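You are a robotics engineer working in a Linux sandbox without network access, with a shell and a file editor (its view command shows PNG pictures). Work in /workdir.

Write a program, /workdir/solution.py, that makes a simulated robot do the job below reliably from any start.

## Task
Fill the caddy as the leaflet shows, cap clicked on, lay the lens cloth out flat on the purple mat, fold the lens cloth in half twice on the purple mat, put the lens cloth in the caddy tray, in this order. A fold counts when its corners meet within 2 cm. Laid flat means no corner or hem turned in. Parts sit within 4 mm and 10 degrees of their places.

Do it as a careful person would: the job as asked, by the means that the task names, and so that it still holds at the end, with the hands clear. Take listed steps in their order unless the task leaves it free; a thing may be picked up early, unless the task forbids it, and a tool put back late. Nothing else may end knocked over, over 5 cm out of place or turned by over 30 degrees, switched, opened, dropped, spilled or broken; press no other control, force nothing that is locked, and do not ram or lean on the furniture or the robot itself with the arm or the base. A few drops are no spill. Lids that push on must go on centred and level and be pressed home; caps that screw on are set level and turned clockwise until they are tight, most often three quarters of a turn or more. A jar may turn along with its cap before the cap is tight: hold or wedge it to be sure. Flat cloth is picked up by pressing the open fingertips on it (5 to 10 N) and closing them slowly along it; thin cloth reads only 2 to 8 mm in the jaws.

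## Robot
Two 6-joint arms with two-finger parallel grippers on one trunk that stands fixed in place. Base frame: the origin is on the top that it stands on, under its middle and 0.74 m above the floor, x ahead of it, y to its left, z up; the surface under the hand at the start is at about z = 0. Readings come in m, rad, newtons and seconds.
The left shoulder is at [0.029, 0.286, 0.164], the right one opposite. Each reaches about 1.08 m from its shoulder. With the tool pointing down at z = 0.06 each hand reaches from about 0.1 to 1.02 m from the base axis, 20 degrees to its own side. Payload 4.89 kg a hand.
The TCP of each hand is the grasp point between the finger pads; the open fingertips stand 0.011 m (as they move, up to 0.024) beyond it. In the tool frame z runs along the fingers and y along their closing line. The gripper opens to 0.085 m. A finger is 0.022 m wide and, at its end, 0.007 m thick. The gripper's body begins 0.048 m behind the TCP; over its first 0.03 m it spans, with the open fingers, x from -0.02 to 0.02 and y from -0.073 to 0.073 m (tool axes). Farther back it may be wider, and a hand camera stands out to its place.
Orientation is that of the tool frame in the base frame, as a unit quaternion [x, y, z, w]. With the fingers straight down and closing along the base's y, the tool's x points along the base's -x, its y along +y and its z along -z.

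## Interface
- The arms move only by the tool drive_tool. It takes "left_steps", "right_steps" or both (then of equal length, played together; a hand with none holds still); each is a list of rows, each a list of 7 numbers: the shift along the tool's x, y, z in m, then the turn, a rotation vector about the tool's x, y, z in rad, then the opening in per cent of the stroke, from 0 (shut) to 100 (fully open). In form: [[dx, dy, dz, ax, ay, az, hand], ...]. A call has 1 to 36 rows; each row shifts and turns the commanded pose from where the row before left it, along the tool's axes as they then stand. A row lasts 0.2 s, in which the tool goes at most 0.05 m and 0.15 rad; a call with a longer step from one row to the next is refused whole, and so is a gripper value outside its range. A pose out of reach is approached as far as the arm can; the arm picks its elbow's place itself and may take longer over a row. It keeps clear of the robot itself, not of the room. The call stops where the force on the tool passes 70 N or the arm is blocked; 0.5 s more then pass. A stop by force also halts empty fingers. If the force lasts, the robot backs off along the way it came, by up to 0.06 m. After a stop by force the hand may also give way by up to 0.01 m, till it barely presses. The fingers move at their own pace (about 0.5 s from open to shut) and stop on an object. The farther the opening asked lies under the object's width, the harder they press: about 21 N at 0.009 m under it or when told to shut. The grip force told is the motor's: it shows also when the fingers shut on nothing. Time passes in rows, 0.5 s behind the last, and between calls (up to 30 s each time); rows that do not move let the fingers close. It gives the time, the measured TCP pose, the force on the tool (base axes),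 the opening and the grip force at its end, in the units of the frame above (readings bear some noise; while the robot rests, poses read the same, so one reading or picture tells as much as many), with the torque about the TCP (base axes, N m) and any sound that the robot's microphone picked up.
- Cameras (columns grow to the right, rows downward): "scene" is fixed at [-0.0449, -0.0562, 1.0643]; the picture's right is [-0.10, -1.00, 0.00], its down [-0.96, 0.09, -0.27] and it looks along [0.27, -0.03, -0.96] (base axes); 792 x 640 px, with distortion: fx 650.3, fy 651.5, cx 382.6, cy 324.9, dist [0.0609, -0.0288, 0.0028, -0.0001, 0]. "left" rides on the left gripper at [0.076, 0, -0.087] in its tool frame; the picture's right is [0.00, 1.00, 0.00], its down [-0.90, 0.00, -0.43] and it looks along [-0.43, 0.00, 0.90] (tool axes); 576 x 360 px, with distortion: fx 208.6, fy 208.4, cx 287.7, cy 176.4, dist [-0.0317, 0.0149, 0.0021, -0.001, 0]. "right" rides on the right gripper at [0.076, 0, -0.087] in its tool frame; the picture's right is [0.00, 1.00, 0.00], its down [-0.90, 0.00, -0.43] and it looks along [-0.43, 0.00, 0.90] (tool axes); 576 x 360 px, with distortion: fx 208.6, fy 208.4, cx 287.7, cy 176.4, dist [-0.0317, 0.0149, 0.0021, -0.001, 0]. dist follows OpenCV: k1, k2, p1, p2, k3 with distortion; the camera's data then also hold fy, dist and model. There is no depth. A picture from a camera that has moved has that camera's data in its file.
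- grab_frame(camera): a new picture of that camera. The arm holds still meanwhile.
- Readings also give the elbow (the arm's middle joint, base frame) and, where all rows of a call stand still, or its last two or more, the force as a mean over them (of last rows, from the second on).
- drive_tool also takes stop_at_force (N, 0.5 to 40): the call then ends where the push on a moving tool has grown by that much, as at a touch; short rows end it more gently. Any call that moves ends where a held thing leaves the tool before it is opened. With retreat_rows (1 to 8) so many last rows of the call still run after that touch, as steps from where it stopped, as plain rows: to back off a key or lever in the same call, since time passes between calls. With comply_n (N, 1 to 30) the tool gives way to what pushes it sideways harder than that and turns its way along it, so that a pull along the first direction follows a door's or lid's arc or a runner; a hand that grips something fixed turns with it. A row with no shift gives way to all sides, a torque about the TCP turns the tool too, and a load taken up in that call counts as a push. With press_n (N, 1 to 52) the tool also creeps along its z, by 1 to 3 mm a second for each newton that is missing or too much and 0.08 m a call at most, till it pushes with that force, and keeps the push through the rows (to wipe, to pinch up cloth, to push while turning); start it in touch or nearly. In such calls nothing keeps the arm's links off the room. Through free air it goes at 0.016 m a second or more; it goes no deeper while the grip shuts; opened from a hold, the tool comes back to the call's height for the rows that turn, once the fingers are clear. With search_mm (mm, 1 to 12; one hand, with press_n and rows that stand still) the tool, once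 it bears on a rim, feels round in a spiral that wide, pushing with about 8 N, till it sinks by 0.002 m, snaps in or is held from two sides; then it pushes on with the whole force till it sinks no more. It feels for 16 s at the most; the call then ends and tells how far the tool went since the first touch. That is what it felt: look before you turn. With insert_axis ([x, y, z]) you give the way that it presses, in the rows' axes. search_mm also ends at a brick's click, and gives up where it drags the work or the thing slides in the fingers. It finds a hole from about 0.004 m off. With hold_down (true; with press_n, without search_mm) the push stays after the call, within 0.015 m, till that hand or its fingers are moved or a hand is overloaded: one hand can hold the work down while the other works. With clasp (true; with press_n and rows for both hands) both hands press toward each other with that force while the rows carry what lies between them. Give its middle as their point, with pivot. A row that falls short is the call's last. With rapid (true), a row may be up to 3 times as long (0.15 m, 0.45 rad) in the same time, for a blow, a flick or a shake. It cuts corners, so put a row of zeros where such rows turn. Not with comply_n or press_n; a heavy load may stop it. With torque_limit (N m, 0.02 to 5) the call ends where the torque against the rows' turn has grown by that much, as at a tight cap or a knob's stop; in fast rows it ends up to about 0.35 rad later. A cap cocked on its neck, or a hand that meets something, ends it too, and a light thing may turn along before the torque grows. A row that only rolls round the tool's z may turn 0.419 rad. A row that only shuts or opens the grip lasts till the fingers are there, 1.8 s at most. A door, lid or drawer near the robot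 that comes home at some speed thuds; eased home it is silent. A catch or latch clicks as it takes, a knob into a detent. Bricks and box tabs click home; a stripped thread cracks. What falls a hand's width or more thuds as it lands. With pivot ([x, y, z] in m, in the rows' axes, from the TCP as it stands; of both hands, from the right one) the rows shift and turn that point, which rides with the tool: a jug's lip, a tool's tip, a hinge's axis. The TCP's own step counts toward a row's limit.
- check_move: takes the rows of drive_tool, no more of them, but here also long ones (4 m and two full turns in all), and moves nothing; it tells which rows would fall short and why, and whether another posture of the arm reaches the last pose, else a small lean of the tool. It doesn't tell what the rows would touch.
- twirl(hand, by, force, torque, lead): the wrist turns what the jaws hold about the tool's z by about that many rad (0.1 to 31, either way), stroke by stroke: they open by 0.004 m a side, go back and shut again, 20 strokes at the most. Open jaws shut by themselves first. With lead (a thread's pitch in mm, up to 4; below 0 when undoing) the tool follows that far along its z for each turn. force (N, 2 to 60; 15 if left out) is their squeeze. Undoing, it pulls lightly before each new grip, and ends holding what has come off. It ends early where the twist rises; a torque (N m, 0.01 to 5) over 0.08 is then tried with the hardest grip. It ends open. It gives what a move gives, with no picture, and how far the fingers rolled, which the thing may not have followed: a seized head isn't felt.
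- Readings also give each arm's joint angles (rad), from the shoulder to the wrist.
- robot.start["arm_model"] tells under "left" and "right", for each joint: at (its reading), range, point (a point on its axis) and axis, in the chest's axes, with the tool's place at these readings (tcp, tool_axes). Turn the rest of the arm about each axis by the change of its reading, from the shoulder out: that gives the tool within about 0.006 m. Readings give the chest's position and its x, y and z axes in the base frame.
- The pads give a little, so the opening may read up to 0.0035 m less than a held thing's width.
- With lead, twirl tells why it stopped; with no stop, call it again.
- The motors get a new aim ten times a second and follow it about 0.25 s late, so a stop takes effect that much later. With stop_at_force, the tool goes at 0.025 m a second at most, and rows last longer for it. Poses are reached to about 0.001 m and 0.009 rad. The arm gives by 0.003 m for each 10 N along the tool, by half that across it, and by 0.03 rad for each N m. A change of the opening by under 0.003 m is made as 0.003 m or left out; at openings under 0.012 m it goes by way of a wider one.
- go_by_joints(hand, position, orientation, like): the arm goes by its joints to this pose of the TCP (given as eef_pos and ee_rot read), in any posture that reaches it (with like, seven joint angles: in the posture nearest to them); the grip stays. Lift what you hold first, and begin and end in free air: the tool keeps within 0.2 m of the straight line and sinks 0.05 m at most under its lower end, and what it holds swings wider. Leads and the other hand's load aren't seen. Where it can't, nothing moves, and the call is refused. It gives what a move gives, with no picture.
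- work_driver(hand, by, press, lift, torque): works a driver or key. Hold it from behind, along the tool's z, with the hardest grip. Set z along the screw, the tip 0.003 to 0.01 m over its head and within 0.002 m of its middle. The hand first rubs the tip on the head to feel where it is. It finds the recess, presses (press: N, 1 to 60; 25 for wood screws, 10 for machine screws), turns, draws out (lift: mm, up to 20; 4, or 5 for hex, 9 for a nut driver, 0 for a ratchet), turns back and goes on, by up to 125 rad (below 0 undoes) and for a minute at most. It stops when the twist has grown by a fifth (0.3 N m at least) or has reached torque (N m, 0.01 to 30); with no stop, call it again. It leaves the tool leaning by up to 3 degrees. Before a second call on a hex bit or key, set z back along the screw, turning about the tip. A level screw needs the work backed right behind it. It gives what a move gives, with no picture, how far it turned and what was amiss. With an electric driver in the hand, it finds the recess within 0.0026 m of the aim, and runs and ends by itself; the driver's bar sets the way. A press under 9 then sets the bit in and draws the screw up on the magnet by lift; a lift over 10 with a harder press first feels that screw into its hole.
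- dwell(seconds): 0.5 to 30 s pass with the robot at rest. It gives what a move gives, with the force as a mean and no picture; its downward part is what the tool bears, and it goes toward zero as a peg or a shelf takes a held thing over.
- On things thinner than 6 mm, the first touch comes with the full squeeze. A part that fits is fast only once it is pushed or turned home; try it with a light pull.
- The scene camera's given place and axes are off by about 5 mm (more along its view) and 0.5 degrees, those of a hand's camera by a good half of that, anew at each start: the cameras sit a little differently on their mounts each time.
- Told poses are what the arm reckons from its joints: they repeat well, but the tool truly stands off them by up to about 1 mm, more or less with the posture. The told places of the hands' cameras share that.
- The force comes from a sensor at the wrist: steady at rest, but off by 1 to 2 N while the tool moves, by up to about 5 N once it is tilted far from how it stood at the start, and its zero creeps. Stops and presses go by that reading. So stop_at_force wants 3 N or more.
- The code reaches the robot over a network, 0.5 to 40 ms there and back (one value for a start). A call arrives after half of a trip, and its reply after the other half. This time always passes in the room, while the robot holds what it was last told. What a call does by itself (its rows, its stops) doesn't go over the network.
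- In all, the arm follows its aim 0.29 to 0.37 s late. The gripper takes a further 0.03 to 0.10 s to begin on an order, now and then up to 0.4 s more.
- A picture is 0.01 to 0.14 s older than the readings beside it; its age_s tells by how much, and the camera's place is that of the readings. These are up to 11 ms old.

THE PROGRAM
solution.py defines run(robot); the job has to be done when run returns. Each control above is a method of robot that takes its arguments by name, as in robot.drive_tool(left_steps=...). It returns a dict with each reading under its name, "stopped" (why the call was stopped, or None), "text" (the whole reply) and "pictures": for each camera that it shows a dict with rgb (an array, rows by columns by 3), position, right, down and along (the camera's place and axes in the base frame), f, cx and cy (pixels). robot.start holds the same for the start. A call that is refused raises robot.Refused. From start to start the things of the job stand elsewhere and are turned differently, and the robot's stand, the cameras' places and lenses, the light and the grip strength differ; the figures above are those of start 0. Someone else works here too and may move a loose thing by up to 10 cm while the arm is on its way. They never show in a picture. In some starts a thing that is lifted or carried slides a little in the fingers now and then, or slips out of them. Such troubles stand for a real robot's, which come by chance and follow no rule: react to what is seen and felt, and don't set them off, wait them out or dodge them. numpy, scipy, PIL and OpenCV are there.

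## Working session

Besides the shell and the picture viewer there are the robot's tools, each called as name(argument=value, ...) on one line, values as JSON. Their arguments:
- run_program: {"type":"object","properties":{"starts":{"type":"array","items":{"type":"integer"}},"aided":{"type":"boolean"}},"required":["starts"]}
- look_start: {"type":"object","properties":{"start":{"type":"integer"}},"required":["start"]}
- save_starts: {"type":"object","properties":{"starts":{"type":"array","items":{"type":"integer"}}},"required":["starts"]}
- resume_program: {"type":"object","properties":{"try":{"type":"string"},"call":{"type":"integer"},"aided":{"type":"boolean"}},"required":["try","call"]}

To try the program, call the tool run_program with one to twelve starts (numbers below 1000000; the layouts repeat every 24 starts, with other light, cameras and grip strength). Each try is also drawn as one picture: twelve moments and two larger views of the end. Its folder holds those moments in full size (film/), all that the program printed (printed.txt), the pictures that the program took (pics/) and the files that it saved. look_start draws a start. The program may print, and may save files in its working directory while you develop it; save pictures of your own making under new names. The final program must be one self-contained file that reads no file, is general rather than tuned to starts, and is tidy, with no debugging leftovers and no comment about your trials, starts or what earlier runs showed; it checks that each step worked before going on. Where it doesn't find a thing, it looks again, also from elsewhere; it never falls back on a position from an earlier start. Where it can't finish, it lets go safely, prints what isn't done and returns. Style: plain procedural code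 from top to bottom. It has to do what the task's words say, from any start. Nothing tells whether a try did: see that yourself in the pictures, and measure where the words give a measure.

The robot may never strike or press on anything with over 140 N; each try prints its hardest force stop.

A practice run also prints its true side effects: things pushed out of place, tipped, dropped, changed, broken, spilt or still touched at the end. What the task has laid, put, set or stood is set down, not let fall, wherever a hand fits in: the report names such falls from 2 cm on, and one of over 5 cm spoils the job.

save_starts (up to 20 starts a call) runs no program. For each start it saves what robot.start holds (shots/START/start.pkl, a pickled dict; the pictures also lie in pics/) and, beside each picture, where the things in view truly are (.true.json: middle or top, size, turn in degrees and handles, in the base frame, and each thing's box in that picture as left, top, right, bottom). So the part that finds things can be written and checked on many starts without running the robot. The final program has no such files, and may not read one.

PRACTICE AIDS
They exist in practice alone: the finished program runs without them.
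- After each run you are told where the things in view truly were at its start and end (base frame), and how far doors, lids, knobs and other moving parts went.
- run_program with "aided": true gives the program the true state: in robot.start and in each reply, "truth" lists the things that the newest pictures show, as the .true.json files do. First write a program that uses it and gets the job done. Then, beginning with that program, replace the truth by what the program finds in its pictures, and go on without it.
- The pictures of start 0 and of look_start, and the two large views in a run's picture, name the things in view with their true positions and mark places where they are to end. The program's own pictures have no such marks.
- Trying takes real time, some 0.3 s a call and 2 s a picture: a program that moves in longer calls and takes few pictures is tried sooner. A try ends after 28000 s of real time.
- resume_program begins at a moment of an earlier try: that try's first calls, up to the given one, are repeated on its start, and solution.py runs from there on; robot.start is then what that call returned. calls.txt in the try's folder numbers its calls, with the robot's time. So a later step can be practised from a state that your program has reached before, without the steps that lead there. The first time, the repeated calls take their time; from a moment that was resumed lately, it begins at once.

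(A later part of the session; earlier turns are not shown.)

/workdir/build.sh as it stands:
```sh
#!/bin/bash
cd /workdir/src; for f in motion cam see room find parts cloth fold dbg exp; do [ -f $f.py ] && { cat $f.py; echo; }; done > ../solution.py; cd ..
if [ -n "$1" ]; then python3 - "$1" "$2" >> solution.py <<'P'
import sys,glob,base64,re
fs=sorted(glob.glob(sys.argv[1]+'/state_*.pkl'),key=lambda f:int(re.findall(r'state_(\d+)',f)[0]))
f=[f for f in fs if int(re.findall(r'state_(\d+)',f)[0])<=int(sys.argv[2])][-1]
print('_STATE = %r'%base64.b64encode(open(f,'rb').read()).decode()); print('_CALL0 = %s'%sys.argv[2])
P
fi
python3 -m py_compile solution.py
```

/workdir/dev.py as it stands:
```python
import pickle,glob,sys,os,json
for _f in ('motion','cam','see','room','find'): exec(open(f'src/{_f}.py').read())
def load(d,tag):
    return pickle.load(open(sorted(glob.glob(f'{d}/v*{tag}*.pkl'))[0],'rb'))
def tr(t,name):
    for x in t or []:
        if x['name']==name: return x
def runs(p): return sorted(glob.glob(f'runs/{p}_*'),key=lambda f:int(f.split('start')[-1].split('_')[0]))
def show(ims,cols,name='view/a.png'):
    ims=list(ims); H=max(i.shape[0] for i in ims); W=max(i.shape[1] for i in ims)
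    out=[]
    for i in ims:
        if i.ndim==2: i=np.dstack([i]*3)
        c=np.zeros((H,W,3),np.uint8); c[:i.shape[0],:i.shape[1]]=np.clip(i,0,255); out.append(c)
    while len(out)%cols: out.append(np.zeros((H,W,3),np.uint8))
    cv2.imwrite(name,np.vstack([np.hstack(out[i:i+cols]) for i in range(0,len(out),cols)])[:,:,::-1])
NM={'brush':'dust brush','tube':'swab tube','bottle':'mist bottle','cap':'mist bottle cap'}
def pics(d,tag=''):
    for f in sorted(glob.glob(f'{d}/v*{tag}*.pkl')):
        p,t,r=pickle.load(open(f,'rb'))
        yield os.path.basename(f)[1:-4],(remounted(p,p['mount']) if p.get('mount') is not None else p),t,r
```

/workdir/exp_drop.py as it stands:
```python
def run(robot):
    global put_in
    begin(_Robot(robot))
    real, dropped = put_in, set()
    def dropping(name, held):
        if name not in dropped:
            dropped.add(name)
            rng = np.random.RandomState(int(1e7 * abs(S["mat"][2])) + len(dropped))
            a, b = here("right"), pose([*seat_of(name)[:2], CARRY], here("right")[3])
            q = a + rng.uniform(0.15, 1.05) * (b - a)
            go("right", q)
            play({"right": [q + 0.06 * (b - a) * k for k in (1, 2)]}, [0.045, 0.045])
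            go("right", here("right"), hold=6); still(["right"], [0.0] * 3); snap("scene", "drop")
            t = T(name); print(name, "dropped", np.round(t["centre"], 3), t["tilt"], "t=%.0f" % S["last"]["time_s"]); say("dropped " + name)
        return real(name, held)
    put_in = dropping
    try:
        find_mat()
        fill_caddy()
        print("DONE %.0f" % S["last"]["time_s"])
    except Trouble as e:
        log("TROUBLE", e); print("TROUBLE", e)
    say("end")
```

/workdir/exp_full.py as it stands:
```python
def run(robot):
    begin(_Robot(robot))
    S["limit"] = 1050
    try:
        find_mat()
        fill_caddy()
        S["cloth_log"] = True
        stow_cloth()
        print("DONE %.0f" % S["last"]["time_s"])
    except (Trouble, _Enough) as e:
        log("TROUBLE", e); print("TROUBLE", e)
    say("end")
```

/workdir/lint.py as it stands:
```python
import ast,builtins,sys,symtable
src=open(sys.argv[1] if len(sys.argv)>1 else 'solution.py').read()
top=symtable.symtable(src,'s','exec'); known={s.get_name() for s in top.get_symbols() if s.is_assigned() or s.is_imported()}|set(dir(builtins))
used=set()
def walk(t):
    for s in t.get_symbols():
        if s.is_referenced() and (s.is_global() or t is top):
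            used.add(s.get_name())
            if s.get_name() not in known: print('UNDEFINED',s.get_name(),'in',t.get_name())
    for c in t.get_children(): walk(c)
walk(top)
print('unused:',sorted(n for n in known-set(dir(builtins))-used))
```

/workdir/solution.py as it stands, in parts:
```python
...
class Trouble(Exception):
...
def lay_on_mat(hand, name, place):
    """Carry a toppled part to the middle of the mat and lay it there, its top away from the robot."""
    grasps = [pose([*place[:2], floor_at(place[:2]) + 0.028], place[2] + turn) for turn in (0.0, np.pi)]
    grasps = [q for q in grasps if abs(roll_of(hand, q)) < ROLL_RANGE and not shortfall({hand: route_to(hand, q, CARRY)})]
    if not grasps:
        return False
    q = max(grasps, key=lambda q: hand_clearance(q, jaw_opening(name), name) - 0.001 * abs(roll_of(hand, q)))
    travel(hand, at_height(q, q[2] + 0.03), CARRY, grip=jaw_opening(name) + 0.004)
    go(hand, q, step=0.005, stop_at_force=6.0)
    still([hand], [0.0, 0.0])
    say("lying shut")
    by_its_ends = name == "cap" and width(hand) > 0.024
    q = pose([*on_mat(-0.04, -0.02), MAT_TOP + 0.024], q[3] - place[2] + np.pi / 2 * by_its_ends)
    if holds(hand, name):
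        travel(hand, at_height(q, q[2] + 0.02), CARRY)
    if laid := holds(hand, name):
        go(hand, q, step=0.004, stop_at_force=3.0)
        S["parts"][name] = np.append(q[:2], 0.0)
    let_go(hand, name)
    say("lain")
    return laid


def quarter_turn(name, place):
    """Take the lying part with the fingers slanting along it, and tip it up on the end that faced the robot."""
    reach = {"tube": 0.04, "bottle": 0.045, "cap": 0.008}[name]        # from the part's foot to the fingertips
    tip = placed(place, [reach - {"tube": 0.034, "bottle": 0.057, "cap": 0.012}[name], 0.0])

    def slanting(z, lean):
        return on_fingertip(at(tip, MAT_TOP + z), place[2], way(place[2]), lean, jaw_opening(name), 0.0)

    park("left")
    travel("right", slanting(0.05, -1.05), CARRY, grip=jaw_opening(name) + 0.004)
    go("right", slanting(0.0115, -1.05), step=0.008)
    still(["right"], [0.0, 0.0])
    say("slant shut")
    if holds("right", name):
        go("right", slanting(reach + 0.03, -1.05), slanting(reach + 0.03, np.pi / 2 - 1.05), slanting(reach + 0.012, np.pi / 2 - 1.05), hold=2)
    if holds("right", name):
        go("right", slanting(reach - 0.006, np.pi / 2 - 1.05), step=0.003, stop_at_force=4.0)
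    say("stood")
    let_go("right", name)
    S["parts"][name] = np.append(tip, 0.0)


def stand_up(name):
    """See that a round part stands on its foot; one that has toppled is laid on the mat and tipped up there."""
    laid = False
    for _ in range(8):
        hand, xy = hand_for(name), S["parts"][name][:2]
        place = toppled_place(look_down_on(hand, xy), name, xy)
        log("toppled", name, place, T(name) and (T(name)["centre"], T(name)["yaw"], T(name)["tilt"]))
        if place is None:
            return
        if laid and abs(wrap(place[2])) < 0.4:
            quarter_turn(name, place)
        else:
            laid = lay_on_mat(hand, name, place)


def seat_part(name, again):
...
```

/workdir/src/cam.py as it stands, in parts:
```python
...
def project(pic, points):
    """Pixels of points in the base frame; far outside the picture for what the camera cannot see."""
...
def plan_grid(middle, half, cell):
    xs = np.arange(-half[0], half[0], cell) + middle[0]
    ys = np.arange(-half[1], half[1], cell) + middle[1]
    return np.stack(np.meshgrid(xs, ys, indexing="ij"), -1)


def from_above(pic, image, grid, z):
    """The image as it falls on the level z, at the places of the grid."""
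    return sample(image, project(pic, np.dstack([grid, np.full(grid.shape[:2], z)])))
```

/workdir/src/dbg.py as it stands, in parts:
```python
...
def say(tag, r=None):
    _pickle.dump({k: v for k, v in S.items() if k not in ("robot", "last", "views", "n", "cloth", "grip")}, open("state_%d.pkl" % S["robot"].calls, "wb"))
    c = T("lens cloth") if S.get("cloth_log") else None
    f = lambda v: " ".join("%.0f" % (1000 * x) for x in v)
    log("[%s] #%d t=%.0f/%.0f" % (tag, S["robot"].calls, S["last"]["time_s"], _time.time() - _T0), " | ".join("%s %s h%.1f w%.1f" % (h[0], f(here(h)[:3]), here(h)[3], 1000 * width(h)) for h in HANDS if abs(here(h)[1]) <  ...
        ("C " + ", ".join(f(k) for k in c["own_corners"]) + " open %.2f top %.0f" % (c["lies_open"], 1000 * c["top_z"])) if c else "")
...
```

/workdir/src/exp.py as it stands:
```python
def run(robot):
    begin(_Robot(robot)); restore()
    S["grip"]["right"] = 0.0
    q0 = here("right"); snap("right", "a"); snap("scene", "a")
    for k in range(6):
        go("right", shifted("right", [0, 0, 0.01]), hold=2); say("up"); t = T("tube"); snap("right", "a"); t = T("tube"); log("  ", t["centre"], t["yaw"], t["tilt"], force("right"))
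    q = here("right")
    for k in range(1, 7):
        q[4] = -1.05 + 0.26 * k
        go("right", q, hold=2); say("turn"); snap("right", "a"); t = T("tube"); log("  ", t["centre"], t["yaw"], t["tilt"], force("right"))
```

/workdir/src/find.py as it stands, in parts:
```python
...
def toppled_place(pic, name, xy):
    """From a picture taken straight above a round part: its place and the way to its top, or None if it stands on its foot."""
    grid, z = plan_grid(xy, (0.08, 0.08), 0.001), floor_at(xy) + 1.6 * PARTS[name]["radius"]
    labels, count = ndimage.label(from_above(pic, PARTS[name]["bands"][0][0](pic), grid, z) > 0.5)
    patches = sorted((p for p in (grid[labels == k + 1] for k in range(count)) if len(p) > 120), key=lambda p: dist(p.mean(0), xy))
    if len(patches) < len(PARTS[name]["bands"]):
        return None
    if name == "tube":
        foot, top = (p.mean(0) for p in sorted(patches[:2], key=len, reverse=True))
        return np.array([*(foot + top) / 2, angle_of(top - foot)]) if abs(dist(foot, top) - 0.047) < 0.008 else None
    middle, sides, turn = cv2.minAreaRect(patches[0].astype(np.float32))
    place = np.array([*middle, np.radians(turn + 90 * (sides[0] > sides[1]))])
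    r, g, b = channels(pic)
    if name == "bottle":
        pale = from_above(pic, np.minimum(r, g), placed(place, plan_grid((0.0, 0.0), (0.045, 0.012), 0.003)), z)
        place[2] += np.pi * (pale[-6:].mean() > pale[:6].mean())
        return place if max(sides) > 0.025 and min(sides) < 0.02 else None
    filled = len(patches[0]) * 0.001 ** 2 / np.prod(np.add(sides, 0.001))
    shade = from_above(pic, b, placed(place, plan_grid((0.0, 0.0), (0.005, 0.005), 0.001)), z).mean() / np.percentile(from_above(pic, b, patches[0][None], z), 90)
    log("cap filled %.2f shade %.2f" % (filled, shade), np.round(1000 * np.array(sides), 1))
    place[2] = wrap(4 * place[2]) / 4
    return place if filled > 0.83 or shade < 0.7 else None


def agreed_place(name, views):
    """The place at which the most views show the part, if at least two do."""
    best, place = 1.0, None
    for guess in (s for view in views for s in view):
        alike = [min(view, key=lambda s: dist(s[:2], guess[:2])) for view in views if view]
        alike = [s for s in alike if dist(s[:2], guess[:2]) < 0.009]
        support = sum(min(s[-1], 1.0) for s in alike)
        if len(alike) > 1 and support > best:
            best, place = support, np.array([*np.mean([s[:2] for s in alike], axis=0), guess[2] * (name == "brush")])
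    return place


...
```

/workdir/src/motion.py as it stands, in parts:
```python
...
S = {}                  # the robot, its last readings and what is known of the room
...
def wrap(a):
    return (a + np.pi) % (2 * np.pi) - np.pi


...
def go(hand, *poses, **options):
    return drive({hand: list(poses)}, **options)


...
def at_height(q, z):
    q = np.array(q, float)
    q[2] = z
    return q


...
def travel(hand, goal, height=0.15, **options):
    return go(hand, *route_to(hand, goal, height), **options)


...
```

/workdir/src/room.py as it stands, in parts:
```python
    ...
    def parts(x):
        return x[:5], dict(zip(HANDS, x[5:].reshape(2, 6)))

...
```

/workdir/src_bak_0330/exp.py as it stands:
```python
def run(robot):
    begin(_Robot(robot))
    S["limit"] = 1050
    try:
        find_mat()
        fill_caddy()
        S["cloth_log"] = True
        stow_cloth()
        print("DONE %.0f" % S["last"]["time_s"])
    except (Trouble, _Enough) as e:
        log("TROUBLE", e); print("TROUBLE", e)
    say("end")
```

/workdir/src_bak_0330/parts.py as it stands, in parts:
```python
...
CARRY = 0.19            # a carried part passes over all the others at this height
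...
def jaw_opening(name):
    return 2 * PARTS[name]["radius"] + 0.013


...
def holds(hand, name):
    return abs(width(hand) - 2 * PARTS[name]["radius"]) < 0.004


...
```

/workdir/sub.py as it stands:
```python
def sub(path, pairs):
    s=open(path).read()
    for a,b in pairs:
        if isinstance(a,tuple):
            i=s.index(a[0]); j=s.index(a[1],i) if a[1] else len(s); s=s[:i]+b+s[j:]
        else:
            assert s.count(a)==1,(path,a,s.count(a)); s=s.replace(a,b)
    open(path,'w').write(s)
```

View /workdir/view/a.png

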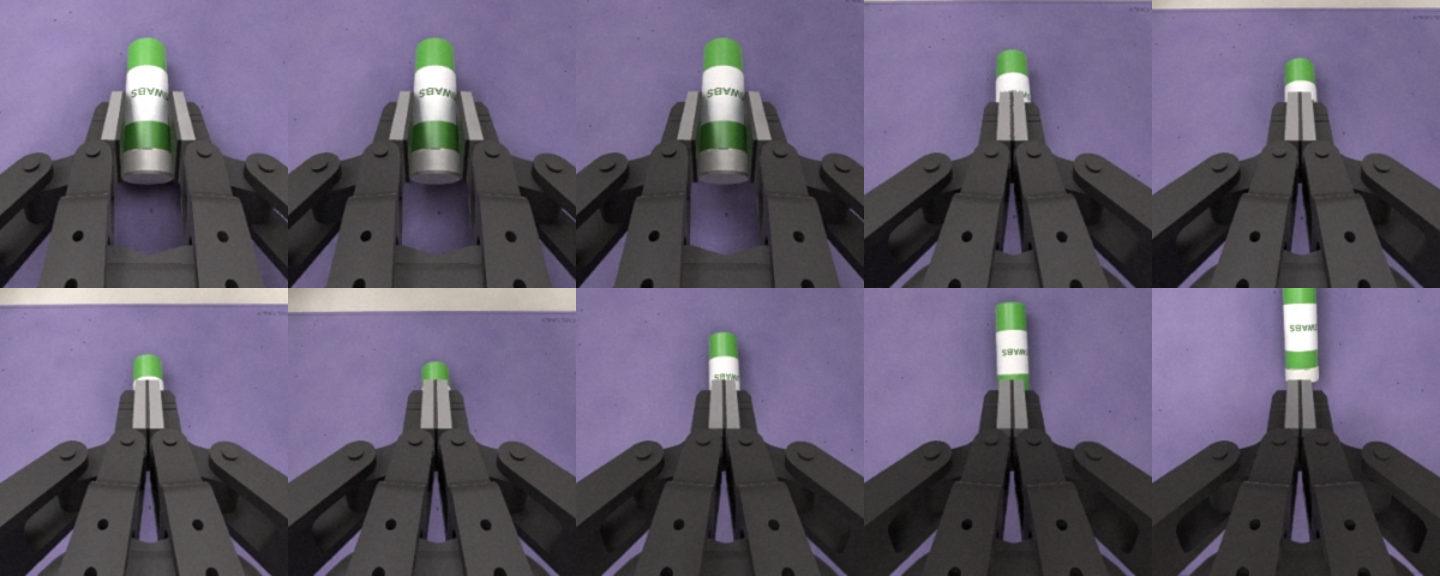

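```bash
cd /workdir && cat > /tmp/e.py <<'E'
from sub import sub
sub('src/parts.py',[
(('''    if holds("right", name):
        go("right", slanting(reach + 0.03''','''    say("stood")'''),'''    if holds("right", name):
        go("right", *(slanting(0.02 + reach * np.sin(turn), turn - 1.05) for turn in np.linspace(0, np.pi / 2, 5)), hold=2)
    if holds("right", name):
        go("right", slanting(reach - 0.006, np.pi / 2 - 1.05), step=0.003, stop_at_force=4.0)
'''),
('''    travel(hand, at_height(q, q[2] + 0.03), CARRY, grip=jaw_opening(name) + 0.004)
    go(hand, q, step=0.005, stop_at_force=6.0)''','''    travel(hand, at_height(q, 0.15), CARRY, grip=jaw_opening(name) + 0.004)
    go(hand, q, step=0.005, stop_at_force=6.0)'''),
('''        else:
            laid = lay_on_mat(hand, name, place)
''','''        elif not (laid := lay_on_mat(hand, name, place)):
            return
'''),
])
E
python3 /tmp/e.py; sed 's/real, dropped = put_in, set()/real, dropped = put_in, {"brush", "tube"}/' exp_drop.py > src/exp.py; ./build.sh; python3 lint.py
```

```text
UNDEFINED _STATE in restore
UNDEFINED _CALL0 in restore
unused: ['restore', 'run', 'stow_cloth']
```

run_program(starts=[80,84,86,89,74,77], aided=true)

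```text
start 80: the program ran to its end; ended at 265 s after 205 calls; force stops 0; side effects: none; picture: runs/064_start80/film.png
truly, at the start (base frame, m): dust brush middle [0.219, 0.277, 0.007], turned -157.0 degrees; swab tube middle [0.55, 0.202, 0.036], turned 57.0 degrees; mist bottle middle [0.41, 0.315, 0.05], turned 62.0 degrees; mist bottle cap middle [0.568, 0.134, 0.013], turned 86.0 degrees; lens cloth middle [0.047, 0.223, 0.016], its own corners [[0.146, 0.215, 0.012], [0.112, 0.288, 0.007], [-0.013, 0.198, 0.001], [0.048, 0.111, 0.001]], 27% lying open; purple mat top [0.38, 0.01, 0.002], turned -90.0 degrees; caddy tray top [0.322, -0.282, 0.004], turned -90.0 degrees; leaflet middle [0.635, -0.342, 0.133], turned -92.0 degrees; thumb nut middle [0.485, 0.49, 0.009], turned -90.0 degrees; top pad middle [0.42, 0.465, 0.006], turned -90.0 degrees; cleaning caddy middle [0.35, -0.282, 0.01], turned -90.0 degrees; thumb nut middle [0.485, 0.542, 0.009], turned -90.0 degrees; thumb nut middle [0.485, 0.594, 0.009], turned -90.0 degrees; pressure plate middle [0.295, 0.48, 0.02], turned -90.0 degrees
truly, at the end (base frame, m): dust brush middle [0.443, -0.282, 0.022], turned -90.0 degrees; swab tube middle [0.444, -0.356, 0.04], turned 12.0 degrees; mist bottle middle [0.443, -0.207, 0.054], turned -55.0 degrees; mist bottle cap middle [0.443, -0.207, 0.094], turned 60.0 degrees; lens cloth middle [0.047, 0.223, 0.016], its own corners [[0.146, 0.215, 0.012], [0.112, 0.288, 0.007], [-0.013, 0.198, 0.001], [0.048, 0.111, 0.001]], 27% lying open; purple mat top [0.38, 0.01, 0.002], turned -90.0 degrees; caddy tray top [0.322, -0.282, 0.004], turned -90.0 degrees; leaflet middle [0.635, -0.342, 0.133], turned -92.0 degrees; cleaning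 caddy middle [0.35, -0.282, 0.01], turned -90.0 degrees
bottle dropped [ 0.45  -0.137  0.022] 106 t=88
cap dropped [ 0.493 -0.07   0.015] 0 t=198
DONE 265

start 84: the program ran to its end; ended at 277 s after 185 calls; force stops 0; side effects: none; picture: runs/064_start84/film.png
truly, at the start (base frame, m): dust brush middle [0.33, 0.215, 0.007], turned -163.0 degrees; swab tube middle [0.353, 0.292, 0.036], turned -127.0 degrees; mist bottle middle [0.603, 0.243, 0.05], turned 133.0 degrees; mist bottle cap middle [0.247, 0.24, 0.013], turned 25.0 degrees; lens cloth middle [0.089, 0.232, 0.018], its own corners [[0.174, 0.18, 0.001], [0.178, 0.26, 0.011], [0.015, 0.239, 0.001], [0.046, 0.127, 0.001]], 27% lying open; purple mat top [0.38, 0.01, 0.002], turned -90.0 degrees; caddy tray top [0.322, -0.282, 0.004], turned -90.0 degrees; leaflet middle [0.632, -0.279, 0.133], turned -96.0 degrees; thumb nut middle [0.485, 0.49, 0.009], turned -90.0 degrees; cleaning caddy middle [0.35, -0.282, 0.01], turned -90.0 degrees; top pad middle [0.42, 0.465, 0.006], turned -90.0 degrees; thumb nut middle [0.485, 0.542, 0.009], turned -90.0 degrees; leaflet middle [0.637, 0.68, 0.133], turned -90.0 degrees; thumb nut middle [0.485, 0.594, 0.009], turned -90.0 degrees; thumb nut middle [0.485, 0.646, 0.009], turned -90.0 degrees
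truly, at the end (base frame, m): dust brush middle [0.442, -0.28, 0.022], turned -90.0 degrees; swab tube middle [0.442, -0.354, 0.04], turned 172.0 degrees; mist bottle middle [0.443, -0.204, 0.054], turned -142.0 degrees; mist bottle cap middle [0.443, -0.204, 0.094], turned -6.0 degrees; lens cloth middle [0.089, 0.232, 0.018], its own corners [[0.174, 0.18, 0.001], [0.178, 0.26, 0.011], [0.015, 0.239, 0.001], [0.046, 0.127, 0.001]], 27% lying open; purple mat top [0.38, 0.01, 0.002], turned -90.0 degrees; caddy tray top [0.321, -0.279, 0.004], turned -90.0 degrees; leaflet middle [0.632, -0.279, 0.133], turned -96.0 degrees; cleaning caddy middle [0.349, -0.279, 0.01], turned -90.0 degrees
bottle dropped [ 0.476 -0.054  0.017] 90 t=105
cap dropped [0.335 0.038 0.015] 0 t=237
DONE 277

start 86: the program ran to its end; ended at 333 s after 229 calls; force stops 0; side effects: none; picture: runs/064_start86/film.png
truly, at the start (base frame, m): dust brush middle [0.596, 0.21, 0.007], turned -48.0 degrees; swab tube middle [0.493, 0.319, 0.036], turned -45.0 degrees; mist bottle middle [0.253, 0.234, 0.05], turned 33.0 degrees; mist bottle cap middle [0.133, 0.2, 0.013], turned -106.0 degrees; lens cloth middle [0.111, 0.238, 0.02], its own corners [[0.222, 0.218, 0.026], [0.196, 0.265, 0.008], [0.026, 0.241, 0.001], [0.078, 0.131, 0.001]], 27% lying open; purple mat top [0.38, 0.01, 0.002], turned -90.0 degrees; caddy tray top [0.322, -0.282, 0.004], turned -90.0 degrees; leaflet middle [0.65, -0.339, 0.133], turned -90.0 degrees; cleaning caddy middle [0.35, -0.282, 0.01], turned -90.0 degrees; thumb nut middle [0.485, 0.49, 0.009], turned -90.0 degrees; thumb nut middle [0.485, 0.542, 0.009], turned -90.0 degrees; leaflet middle [0.637, 0.68, 0.133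], turned -90.0 degrees; top pad middle [0.42, 0.465, 0.006], turned -90.0 degrees; thumb nut middle [0.485, 0.594, 0.009], turned -90.0 degrees; thumb nut middle [0.485, 0.646, 0.009], turned -90.0 degrees
truly, at the end (base frame, m): dust brush middle [0.439, -0.282, 0.022], turned -90.0 degrees; swab tube middle [0.44, -0.356, 0.04], turned -102.0 degrees; mist bottle middle [0.44, -0.206, 0.054], turned -165.0 degrees; mist bottle cap middle [0.44, -0.206, 0.094], turned 142.0 degrees; lens cloth middle [0.109, 0.236, 0.016], its own corners [[0.22, 0.2, 0.019], [0.197, 0.265, 0.009], [0.034, 0.235, 0.001], [0.078, 0.128, 0.001]], 28% lying open; purple mat top [0.38, 0.01, 0.002], turned -90.0 degrees; caddy tray top [0.318, -0.282, 0.004], turned -90.0 degrees; cleaning caddy middle [0.346, -0.282, 0.01], turned -90.0 degrees; leaflet middle [0.651, -0.34, 0.133], turned -90.0 degrees
bottle dropped [ 0.375 -0.095  0.017] 90 t=93
cap dropped [ 0.533 -0.148  0.014] 90 t=226
DONE 333

start 89: the program ran to its end; ended at 226 s after 159 calls; force stops 0; side effects: none; picture: runs/064_start89/film.png
truly, at the start (base frame, m): dust brush middle [0.565, 0.151, 0.007], turned -51.0 degrees; swab tube middle [0.405, 0.281, 0.036], turned -73.0 degrees; mist bottle middle [0.174, 0.226, 0.05], turned 38.0 degrees; mist bottle cap middle [0.44, 0.205, 0.013], turned 45.0 degrees; lens cloth middle [0.029, 0.215, 0.017], its own corners [[0.114, 0.168, 0.001], [0.117, 0.242, 0.011], [-0.047, 0.228, 0.001], [-0.005, 0.111, 0.001]], 27% lying open; purple mat top [0.33, -0.04, 0.002], turned -90.0 degrees; caddy tray top [0.272, -0.332, 0.004], turned -90.0 degrees; leaflet middle [0.595, -0.4, 0.133], turned -90.0 degrees; cleaning caddy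 middle [0.3, -0.332, 0.01], turned -90.0 degrees; thumb nut middle [0.435, 0.44, 0.009], turned -90.0 degrees; top pad middle [0.37, 0.415, 0.006], turned -90.0 degrees; thumb nut middle [0.435, 0.492, 0.009], turned -90.0 degrees; leaflet middle [0.587, 0.63, 0.133], turned -90.0 degrees; thumb nut middle [0.435, 0.544, 0.009], turned -90.0 degrees
truly, at the end (base frame, m): dust brush middle [0.395, -0.337, 0.022], turned -90.0 degrees; swab tube middle [0.396, -0.408, 0.04], turned -132.0 degrees; mist bottle middle [0.395, -0.258, 0.054], turned 24.0 degrees; mist bottle cap middle [0.395, -0.258, 0.094], turned 13.0 degrees; lens cloth middle [0.029, 0.215, 0.017], its own corners [[0.114, 0.168, 0.001], [0.117, 0.242, 0.011], [-0.047, 0.228, 0.001], [-0.005, 0.111, 0.001]], 27% lying open; purple mat top [0.33, -0.04, 0.002], turned -90.0 degrees; caddy tray top [0.274, -0.333, 0.004], turned -90.0 degrees; cleaning caddy middle [0.302, -0.333, 0.01], turned -90.0 degrees; leaflet middle [0.595, -0.4, 0.133], turned -90.0 degrees
bottle dropped [ 0.369 -0.201  0.052] 0 t=112
cap dropped [0.432 0.117 0.015] 0 t=180
DONE 226

start 74: the program ran to its end; ended at 377 s after 297 calls; force stops 0; side effects: none; picture: runs/064_start74/film.png
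truly, at the start (base frame, m): dust brush middle [0.478, 0.125, 0.007], turned -103.0 degrees; swab tube middle [0.363, 0.123, 0.036], turned -16.0 degrees; mist bottle middle [0.304, 0.132, 0.05], turned -145.0 degrees; lens cloth middle [0.107, 0.122, 0.018], its own corners [[0.199, 0.079, 0.02], [0.19, 0.163, 0.011], [0.039, 0.117, 0.001], [0.062, 0.02, 0.001]], 25% lying open; purple mat top [0.38, -0.09, 0.002], turned -90.0 degrees; caddy tray top [0.322, -0.382, 0.004], turned -90.0 degrees; leaflet middle [0.647, -0.423, 0.133], turned -89.0 degrees; cleaning caddy middle [0.35, -0.382, 0.01], turned -90.0 degrees; thumb nut middle [0.485, 0.39, 0.009], turned -90.0 degrees; top pad middle [0.42, 0.365, 0.006], turned -90.0 degrees
truly, at the end (base frame, m): dust brush middle [0.444, -0.383, 0.022], turned -90.0 degrees; swab tube middle [0.444, -0.456, 0.04], turned -28.0 degrees; mist bottle middle [0.445, -0.306, 0.054], turned -179.0 degrees; mist bottle cap middle [0.445, -0.306, 0.094], turned -64.0 degrees; lens cloth middle [0.312, -0.155, 0.017], its own corners [[0.366, -0.242, 0.005], [0.381, -0.189, 0.012], [0.347, -0.051, 0.003], [0.31, -0.164, 0.006]], 28% lying open; purple mat top [0.38, -0.09, 0.002], turned -90.0 degrees; caddy tray top [0.322, -0.382, 0.004], turned -90.0 degrees; cleaning caddy middle [0.35, -0.382, 0.01], turned -90.0 degrees; leaflet middle [0.647, -0.423, 0.133], turned -89.0 degrees
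bottle dropped [ 0.374 -0.088  0.052] 0 t=123
cap dropped [ 0.399 -0.25   0.015] 0 t=312
DONE 377

start 77: the program ran to its end; ended at 319 s after 226 calls; force stops 0; side effects: none; picture: runs/064_start77/film.png
truly, at the start (base frame, m): dust brush middle [0.311, 0.162, 0.008], turned 91.0 degrees; swab tube middle [0.373, 0.241, 0.036], turned 28.0 degrees; mist bottle middle [0.139, 0.137, 0.05], turned 118.0 degrees; mist bottle cap middle [0.219, 0.161, 0.013], turned 87.0 degrees; lens cloth middle [-0.007, 0.251, 0.017], its own corners [[0.071, 0.194, 0.012], [0.081, 0.267, 0.008], [-0.08, 0.273, 0.001], [-0.062, 0.154, 0.001]], 25% lying open; purple mat top [0.33, -0.04, 0.002], turned -90.0 degrees; caddy tray top [0.272, -0.332, 0.004], turned -90.0 degrees; leaflet middle [0.594, -0.406, 0.133], turned -90.0 degrees; thumb nut middle [0.435, 0.44, 0.009], turned -90.0 degrees; top pad middle [0.37, 0.415, 0.006], turned -90.0 degrees; thumb nut middle [0.435, 0.492, 0.009], turned -90.0 degrees; cleaning caddy middle [0.3, -0.332, 0.01], turned -90.0 degrees; thumb nut middle [0.435, 0.544, 0.009], turned -90.0 degrees; pressure plate middle [0.245, 0.43, 0.02], turned -90.0 degrees; new screen middle [0.37, 0.558, 0.01], turned -90.0 degrees; leaflet middle [0.587, 0.63, 0.133], turned -90.0 degrees
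truly, at the end (base frame, m): dust brush middle [0.395, -0.333, 0.022], turned -90.0 degrees; swab tube middle [0.393, -0.408, 0.04], turned -24.0 degrees; mist bottle middle [0.394, -0.257, 0.054], turned 91.0 degrees; mist bottle cap middle [0.394, -0.257, 0.094], turned -63.0 degrees; lens cloth middle [-0.007, 0.251, 0.017], its own corners [[0.071, 0.194, 0.012], [0.081, 0.267, 0.008], [-0.08, 0.273, 0.001], [-0.062, 0.154, 0.001]], 25% lying open; purple mat top [0.33, -0.04, 0.002], turned -90.0 degrees; caddy tray top [0.272, -0.332, 0.004], turned -90.0 degrees; cleaning caddy middle [0.3, -0.333, 0.01], turned -90.0 degrees; leaflet middle [0.594, -0.406, 0.133], turned -90.0 degrees
bottle dropped [ 0.293 -0.104  0.052] 0 t=106
cap dropped [ 0.486 -0.246  0.012] 90 t=182
DONE 319
```

```bash
cd /workdir; for s in 86 77; do echo "== $s"; sed -n '/dropped cap/,$p' runs/064_start$s/log.txt | grep -v "^caddy\|^clear\|^slide\|check" | cut -c1-130 | head -24; done; echo; sed -n '/sits bottle \[/,$p' runs/064_start74/log.txt | grep -v "^caddy\|^clear\|^slide\|check" | cut -c1-110 | head -12; grep -h "cap\|urveyed" runs/039_start74/log.txt | head -5 | cut -c1-120; cat > /tmp/v.py <<'E'
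exec(open('dev.py').read())
ims=[]
for s in (86,77):
    for n,p,t,r in pics(f'runs/064_start{s}','down'):
        x=tr(t,NM['cap'])
        if x is None: continue
        uv=project(p,np.array(x['centre'])).astype(int)
        if not (200<uv[0]<380 and 40<uv[1]<120): continue
        im=cv2.resize(p['rgb'][uv[1]-30:uv[1]+30,uv[0]-30:uv[0]+30],None,fx=3,fy=3,interpolation=cv2.INTER_CUBIC)
        cv2.putText(im,f"{s} t{x['tilt']}",(2,12),0,0.45,(255,255,0),1); ims.append(im)
for n,p,t,r in list(pics('runs/064_start74','survey'))[2:6]:
    x=tr(t,NM['cap']); uv=project(p,np.array([0.121,0.098,0.013])).astype(int)
    ims.append(cv2.resize(cv2.copyMakeBorder(p['rgb'],50,50,50,50,0)[uv[1]+20:uv[1]+80,uv[0]+20:uv[0]+80],None,fx=3,fy=3,interpolation=cv2.INTER_CUBIC))
show(ims,7)
E
python3 /tmp/v.py
```

```text
== 86
[dropped cap] #150 t=226/331 r 457 -230 190 h1.6 w0.0  
sits cap None
cap filled 0.85 shade 0.95 [29.  24.2]
toppled cap [ 0.53284597 -0.14745626 -0.54041797] ([0.533, -0.148, 0.014], 149.0, 90)
[lying shut] #190 t=278/396 r 533 -148 28 h-0.5 w24.8  
[lain] #194 t=288/418 r 339 -10 150 h1.6 w35.3  
cap filled 0.87 shade 0.98 [24. 28.]
toppled cap [ 0.33969751 -0.00767668  0.        ] ([0.34, -0.008, 0.014], -90.0, 90)
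[slant shut] #200 t=296/426 r 355 -8 24 h0.0 w22.9  
[stood] #202 t=302/434 r 325 -8 29 h0.0 w22.9  
cap filled 0.81 shade 0.98 [23.3 24. ]
toppled cap None ([0.336, -0.007, 0.015], -174.0, 0)
part cap survey err [-0.3 -0.7] close err along 0.9 across 0.7 
[shut] #213 t=313/446 r 336 -6 29 h0.8 w22.9  
part cap survey err [1.1 0.2] close err along 1.2 across 0.2 
[down] #219 t=321/461 r 440 -206 118 h0.0 w22.9  
  #226 t=331 STOP None ['heard: snap']
[press] #226 t=331/470 r 439 -206 130 h0.0 w0.0  
sits cap [-0.3  1. ]
[end] #229 t=333/475 r 476 -281 151 h0.0 w0.0  
== 77
[dropped cap] #129 t=182/275 r 411 -296 190 h1.0 w0.0  
sits cap None
cap filled 0.92 shade 0.92 [22. 26.]
toppled cap [ 0.48565897 -0.2458307   0.        ] ([0.486, -0.246, 0.012], -178.0, 90)
[lying shut] #167 t=228/329 r 486 -246 27 h0.0 w24.8  
[lain] #171 t=238/340 r 290 -60 150 h1.6 w35.4  
cap filled 0.91 shade 0.98 [23. 28.]
toppled cap [ 0.29134384 -0.05793983  0.        ] ([0.291, -0.058, 0.013], -90.0, 90)
[slant shut] #177 t=246/348 r 306 -58 25 h-0.0 w22.8  
[stood] #179 t=252/355 r 276 -58 32 h0.0 w22.8  
cap filled 0.82 shade 0.50 [24. 24.]
toppled cap [ 0.28634384 -0.05693983  0.        ] ([0.286, -0.058, 0.015], -140.0, 180)
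[slant shut] #187 t=264/372 r 301 -57 25 h0.0 w22.8  
[stood] #189 t=270/382 r 271 -57 30 h0.0 w22.8  
cap filled 0.88 shade 0.97 [24. 28.]
toppled cap [ 0.28134385 -0.05593982  0.        ] ([0.281, -0.057, 0.013], -90.0, 90)
[slant shut] #197 t=282/393 r 297 -56 25 h-0.0 w22.8  
[stood] #199 t=288/402 r 266 -56 30 h0.0 w22.8  
cap filled 0.79 shade 0.98 [24. 24.]
toppled cap None ([0.275, -0.056, 0.015], -26.0, 0)
part cap survey err [2.3 0.1] close err along 2.1 across 0.2 
[shut] #210 t=299/421 r 276 -54 28 h0.8 w22.8  
part cap survey err [2.4 1.6] close err along 3.2 across 0.2 
[down] #216 t=308/434 r 394 -257 117 h0.0 w22.8  

sits bottle [-1.8  1.4]
[pinch] #214 t=264/390 r 174 122 47 h0.4 w5.0  
part cap survey err [0.9 0.5] close err along 1.4 across 0.4 
[shut] #234 t=303/469 r 132 96 28 h1.0 w22.8  
part cap survey err [0.4 1.4] close err along 0.0 across 0.9 
  #238 t=308 STOP None ['heard: thud']
[dropped cap] #241 t=312/487 r 435 -295 190 h1.0 w0.0  
sits cap None
cap filled 0.77 shade 0.99 [25.  24.6]
toppled cap None ([0.399, -0.25, 0.015], -113.0, 0)
part cap survey err [-1.7 -8.4] close err along 0.9 across 0.5 
part cap survey err [ 0.9 -0.3] close err along 0.6 across 0.3 
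[surveyed] #42 t=49/74 r 380 -139 251 h-1.6 w85.1  
part cap survey err [0.5 0.6] close err along 1.8 across 1.1 
part cap survey err [0.9 1.1] close err along -0.2 across 0.7 
sits cap [0.6 1.1]
```

View /workdir/view/a.png

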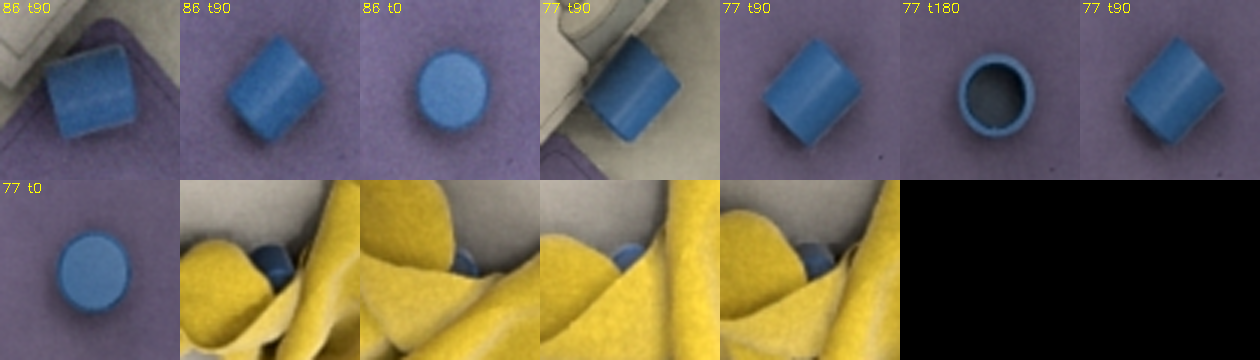

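```bash
cd /workdir && cat > /tmp/e.py <<'E'
from sub import sub
sub('src/find.py',[
(('''    filled = len(patches[0])''','def agreed_place'),'''    oblong = cv2.minEnclosingCircle(patches[0].astype(np.float32))[1] > 0.0148
    hollow = from_above(pic, b, plan_grid(middle, (0.005, 0.005), 0.001), z).mean() < 0.7 * np.percentile(from_above(pic, b, patches[0][None], z), 90)
    log("cap", cv2.minEnclosingCircle(patches[0].astype(np.float32))[1], hollow)
    return np.array([*middle, wrap(4 * place[2]) / 4]) if oblong or hollow else None


'''),
])
E
python3 /tmp/e.py; cat > /tmp/t.py <<'E'
exec(open('dev.py').read())
def log(*a): print('  ',a[1:],end='')
for d in runs('064'):
    st=sorted(glob.glob(d+'/state_*.pkl'))[0]; S.update(pickle.load(open(st,'rb')))
    for n,p,t,r in pics(d,'down'):
        x=tr(t,NM['cap'])
        if x is None: continue
        uv=project(p,np.array(x['centre'])).astype(int)
        if not (200<uv[0]<380 and 40<uv[1]<120): continue
        toppled_place(p,'cap',np.array(x['centre'][:2])); print(x['tilt'])
E
python3 /tmp/t.py; ls -d runs/*start1 runs/*start25 runs/*start49 runs/*start73 2>/dev/null; cp exp_full.py src/exp.py; ./build.sh
```

```text
0
0
   (0.013019734062254429, np.False_)0
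   (0.015405221842229366, np.False_)90
   (0.01620401255786419, np.False_)90
   (0.013042477890849113, np.True_)180
   (0.016016948968172073, np.False_)90
   (0.012954948469996452, np.False_)0
   (0.013087914325296879, np.False_)0
   (0.012894870713353157, np.False_)0
   (0.016228919848799706, np.False_)90
   (0.015935786068439484, np.False_)90
   (0.013071122579276562, np.False_)0
   (0.012986749410629272, np.False_)0
runs/003_start25
runs/014_start1
```

look_start(start=25)

```text
time_s: 0.0
left_eef_pos: [0.5519, -0.1003, 0.2556]
left_ee_rot: [0.0, 1.0, 0.0, 0.0]
left_force: [0.0, 0.0, 0.0]
left_wrist_torque: [0.0, 0.0, 0.0]
left_gripper_width: 0.0851
left_finger_force: 0.1
left_joint angles: [0.625, 0.525, 0.0, 1.133, 1.658, 1.571, 0.625]
left_elbow: [0.229, 0.2899, 0.532]
right_eef_pos: [0.3785, -0.5244, 0.3348]
right_ee_rot: [0.0, 1.0, -0.001, 0.001]
right_force: [0.0, 0.0, 0.0]
right_wrist_torque: [0.0, 0.0, 0.0]
right_gripper_width: 0.0851
right_finger_force: 0.1
right_joint angles: [-0.73, -0.449, 0.0, 1.943, 1.496, 1.571, -0.728]
right_elbow: [-0.073, -0.2921, 0.5471]
chest position: [-0.0002, 0.0, 0.164]
chest axes: [[1.0, 0.0004, 0.0], [-0.0004, 1.0, 0.0], [0.0, 0.0, 1.0]]
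pictures: runs/065_start25/pics/000_scene.png, runs/065_start25/pics/000_right.png, runs/065_start25/pics/000_left.png
```

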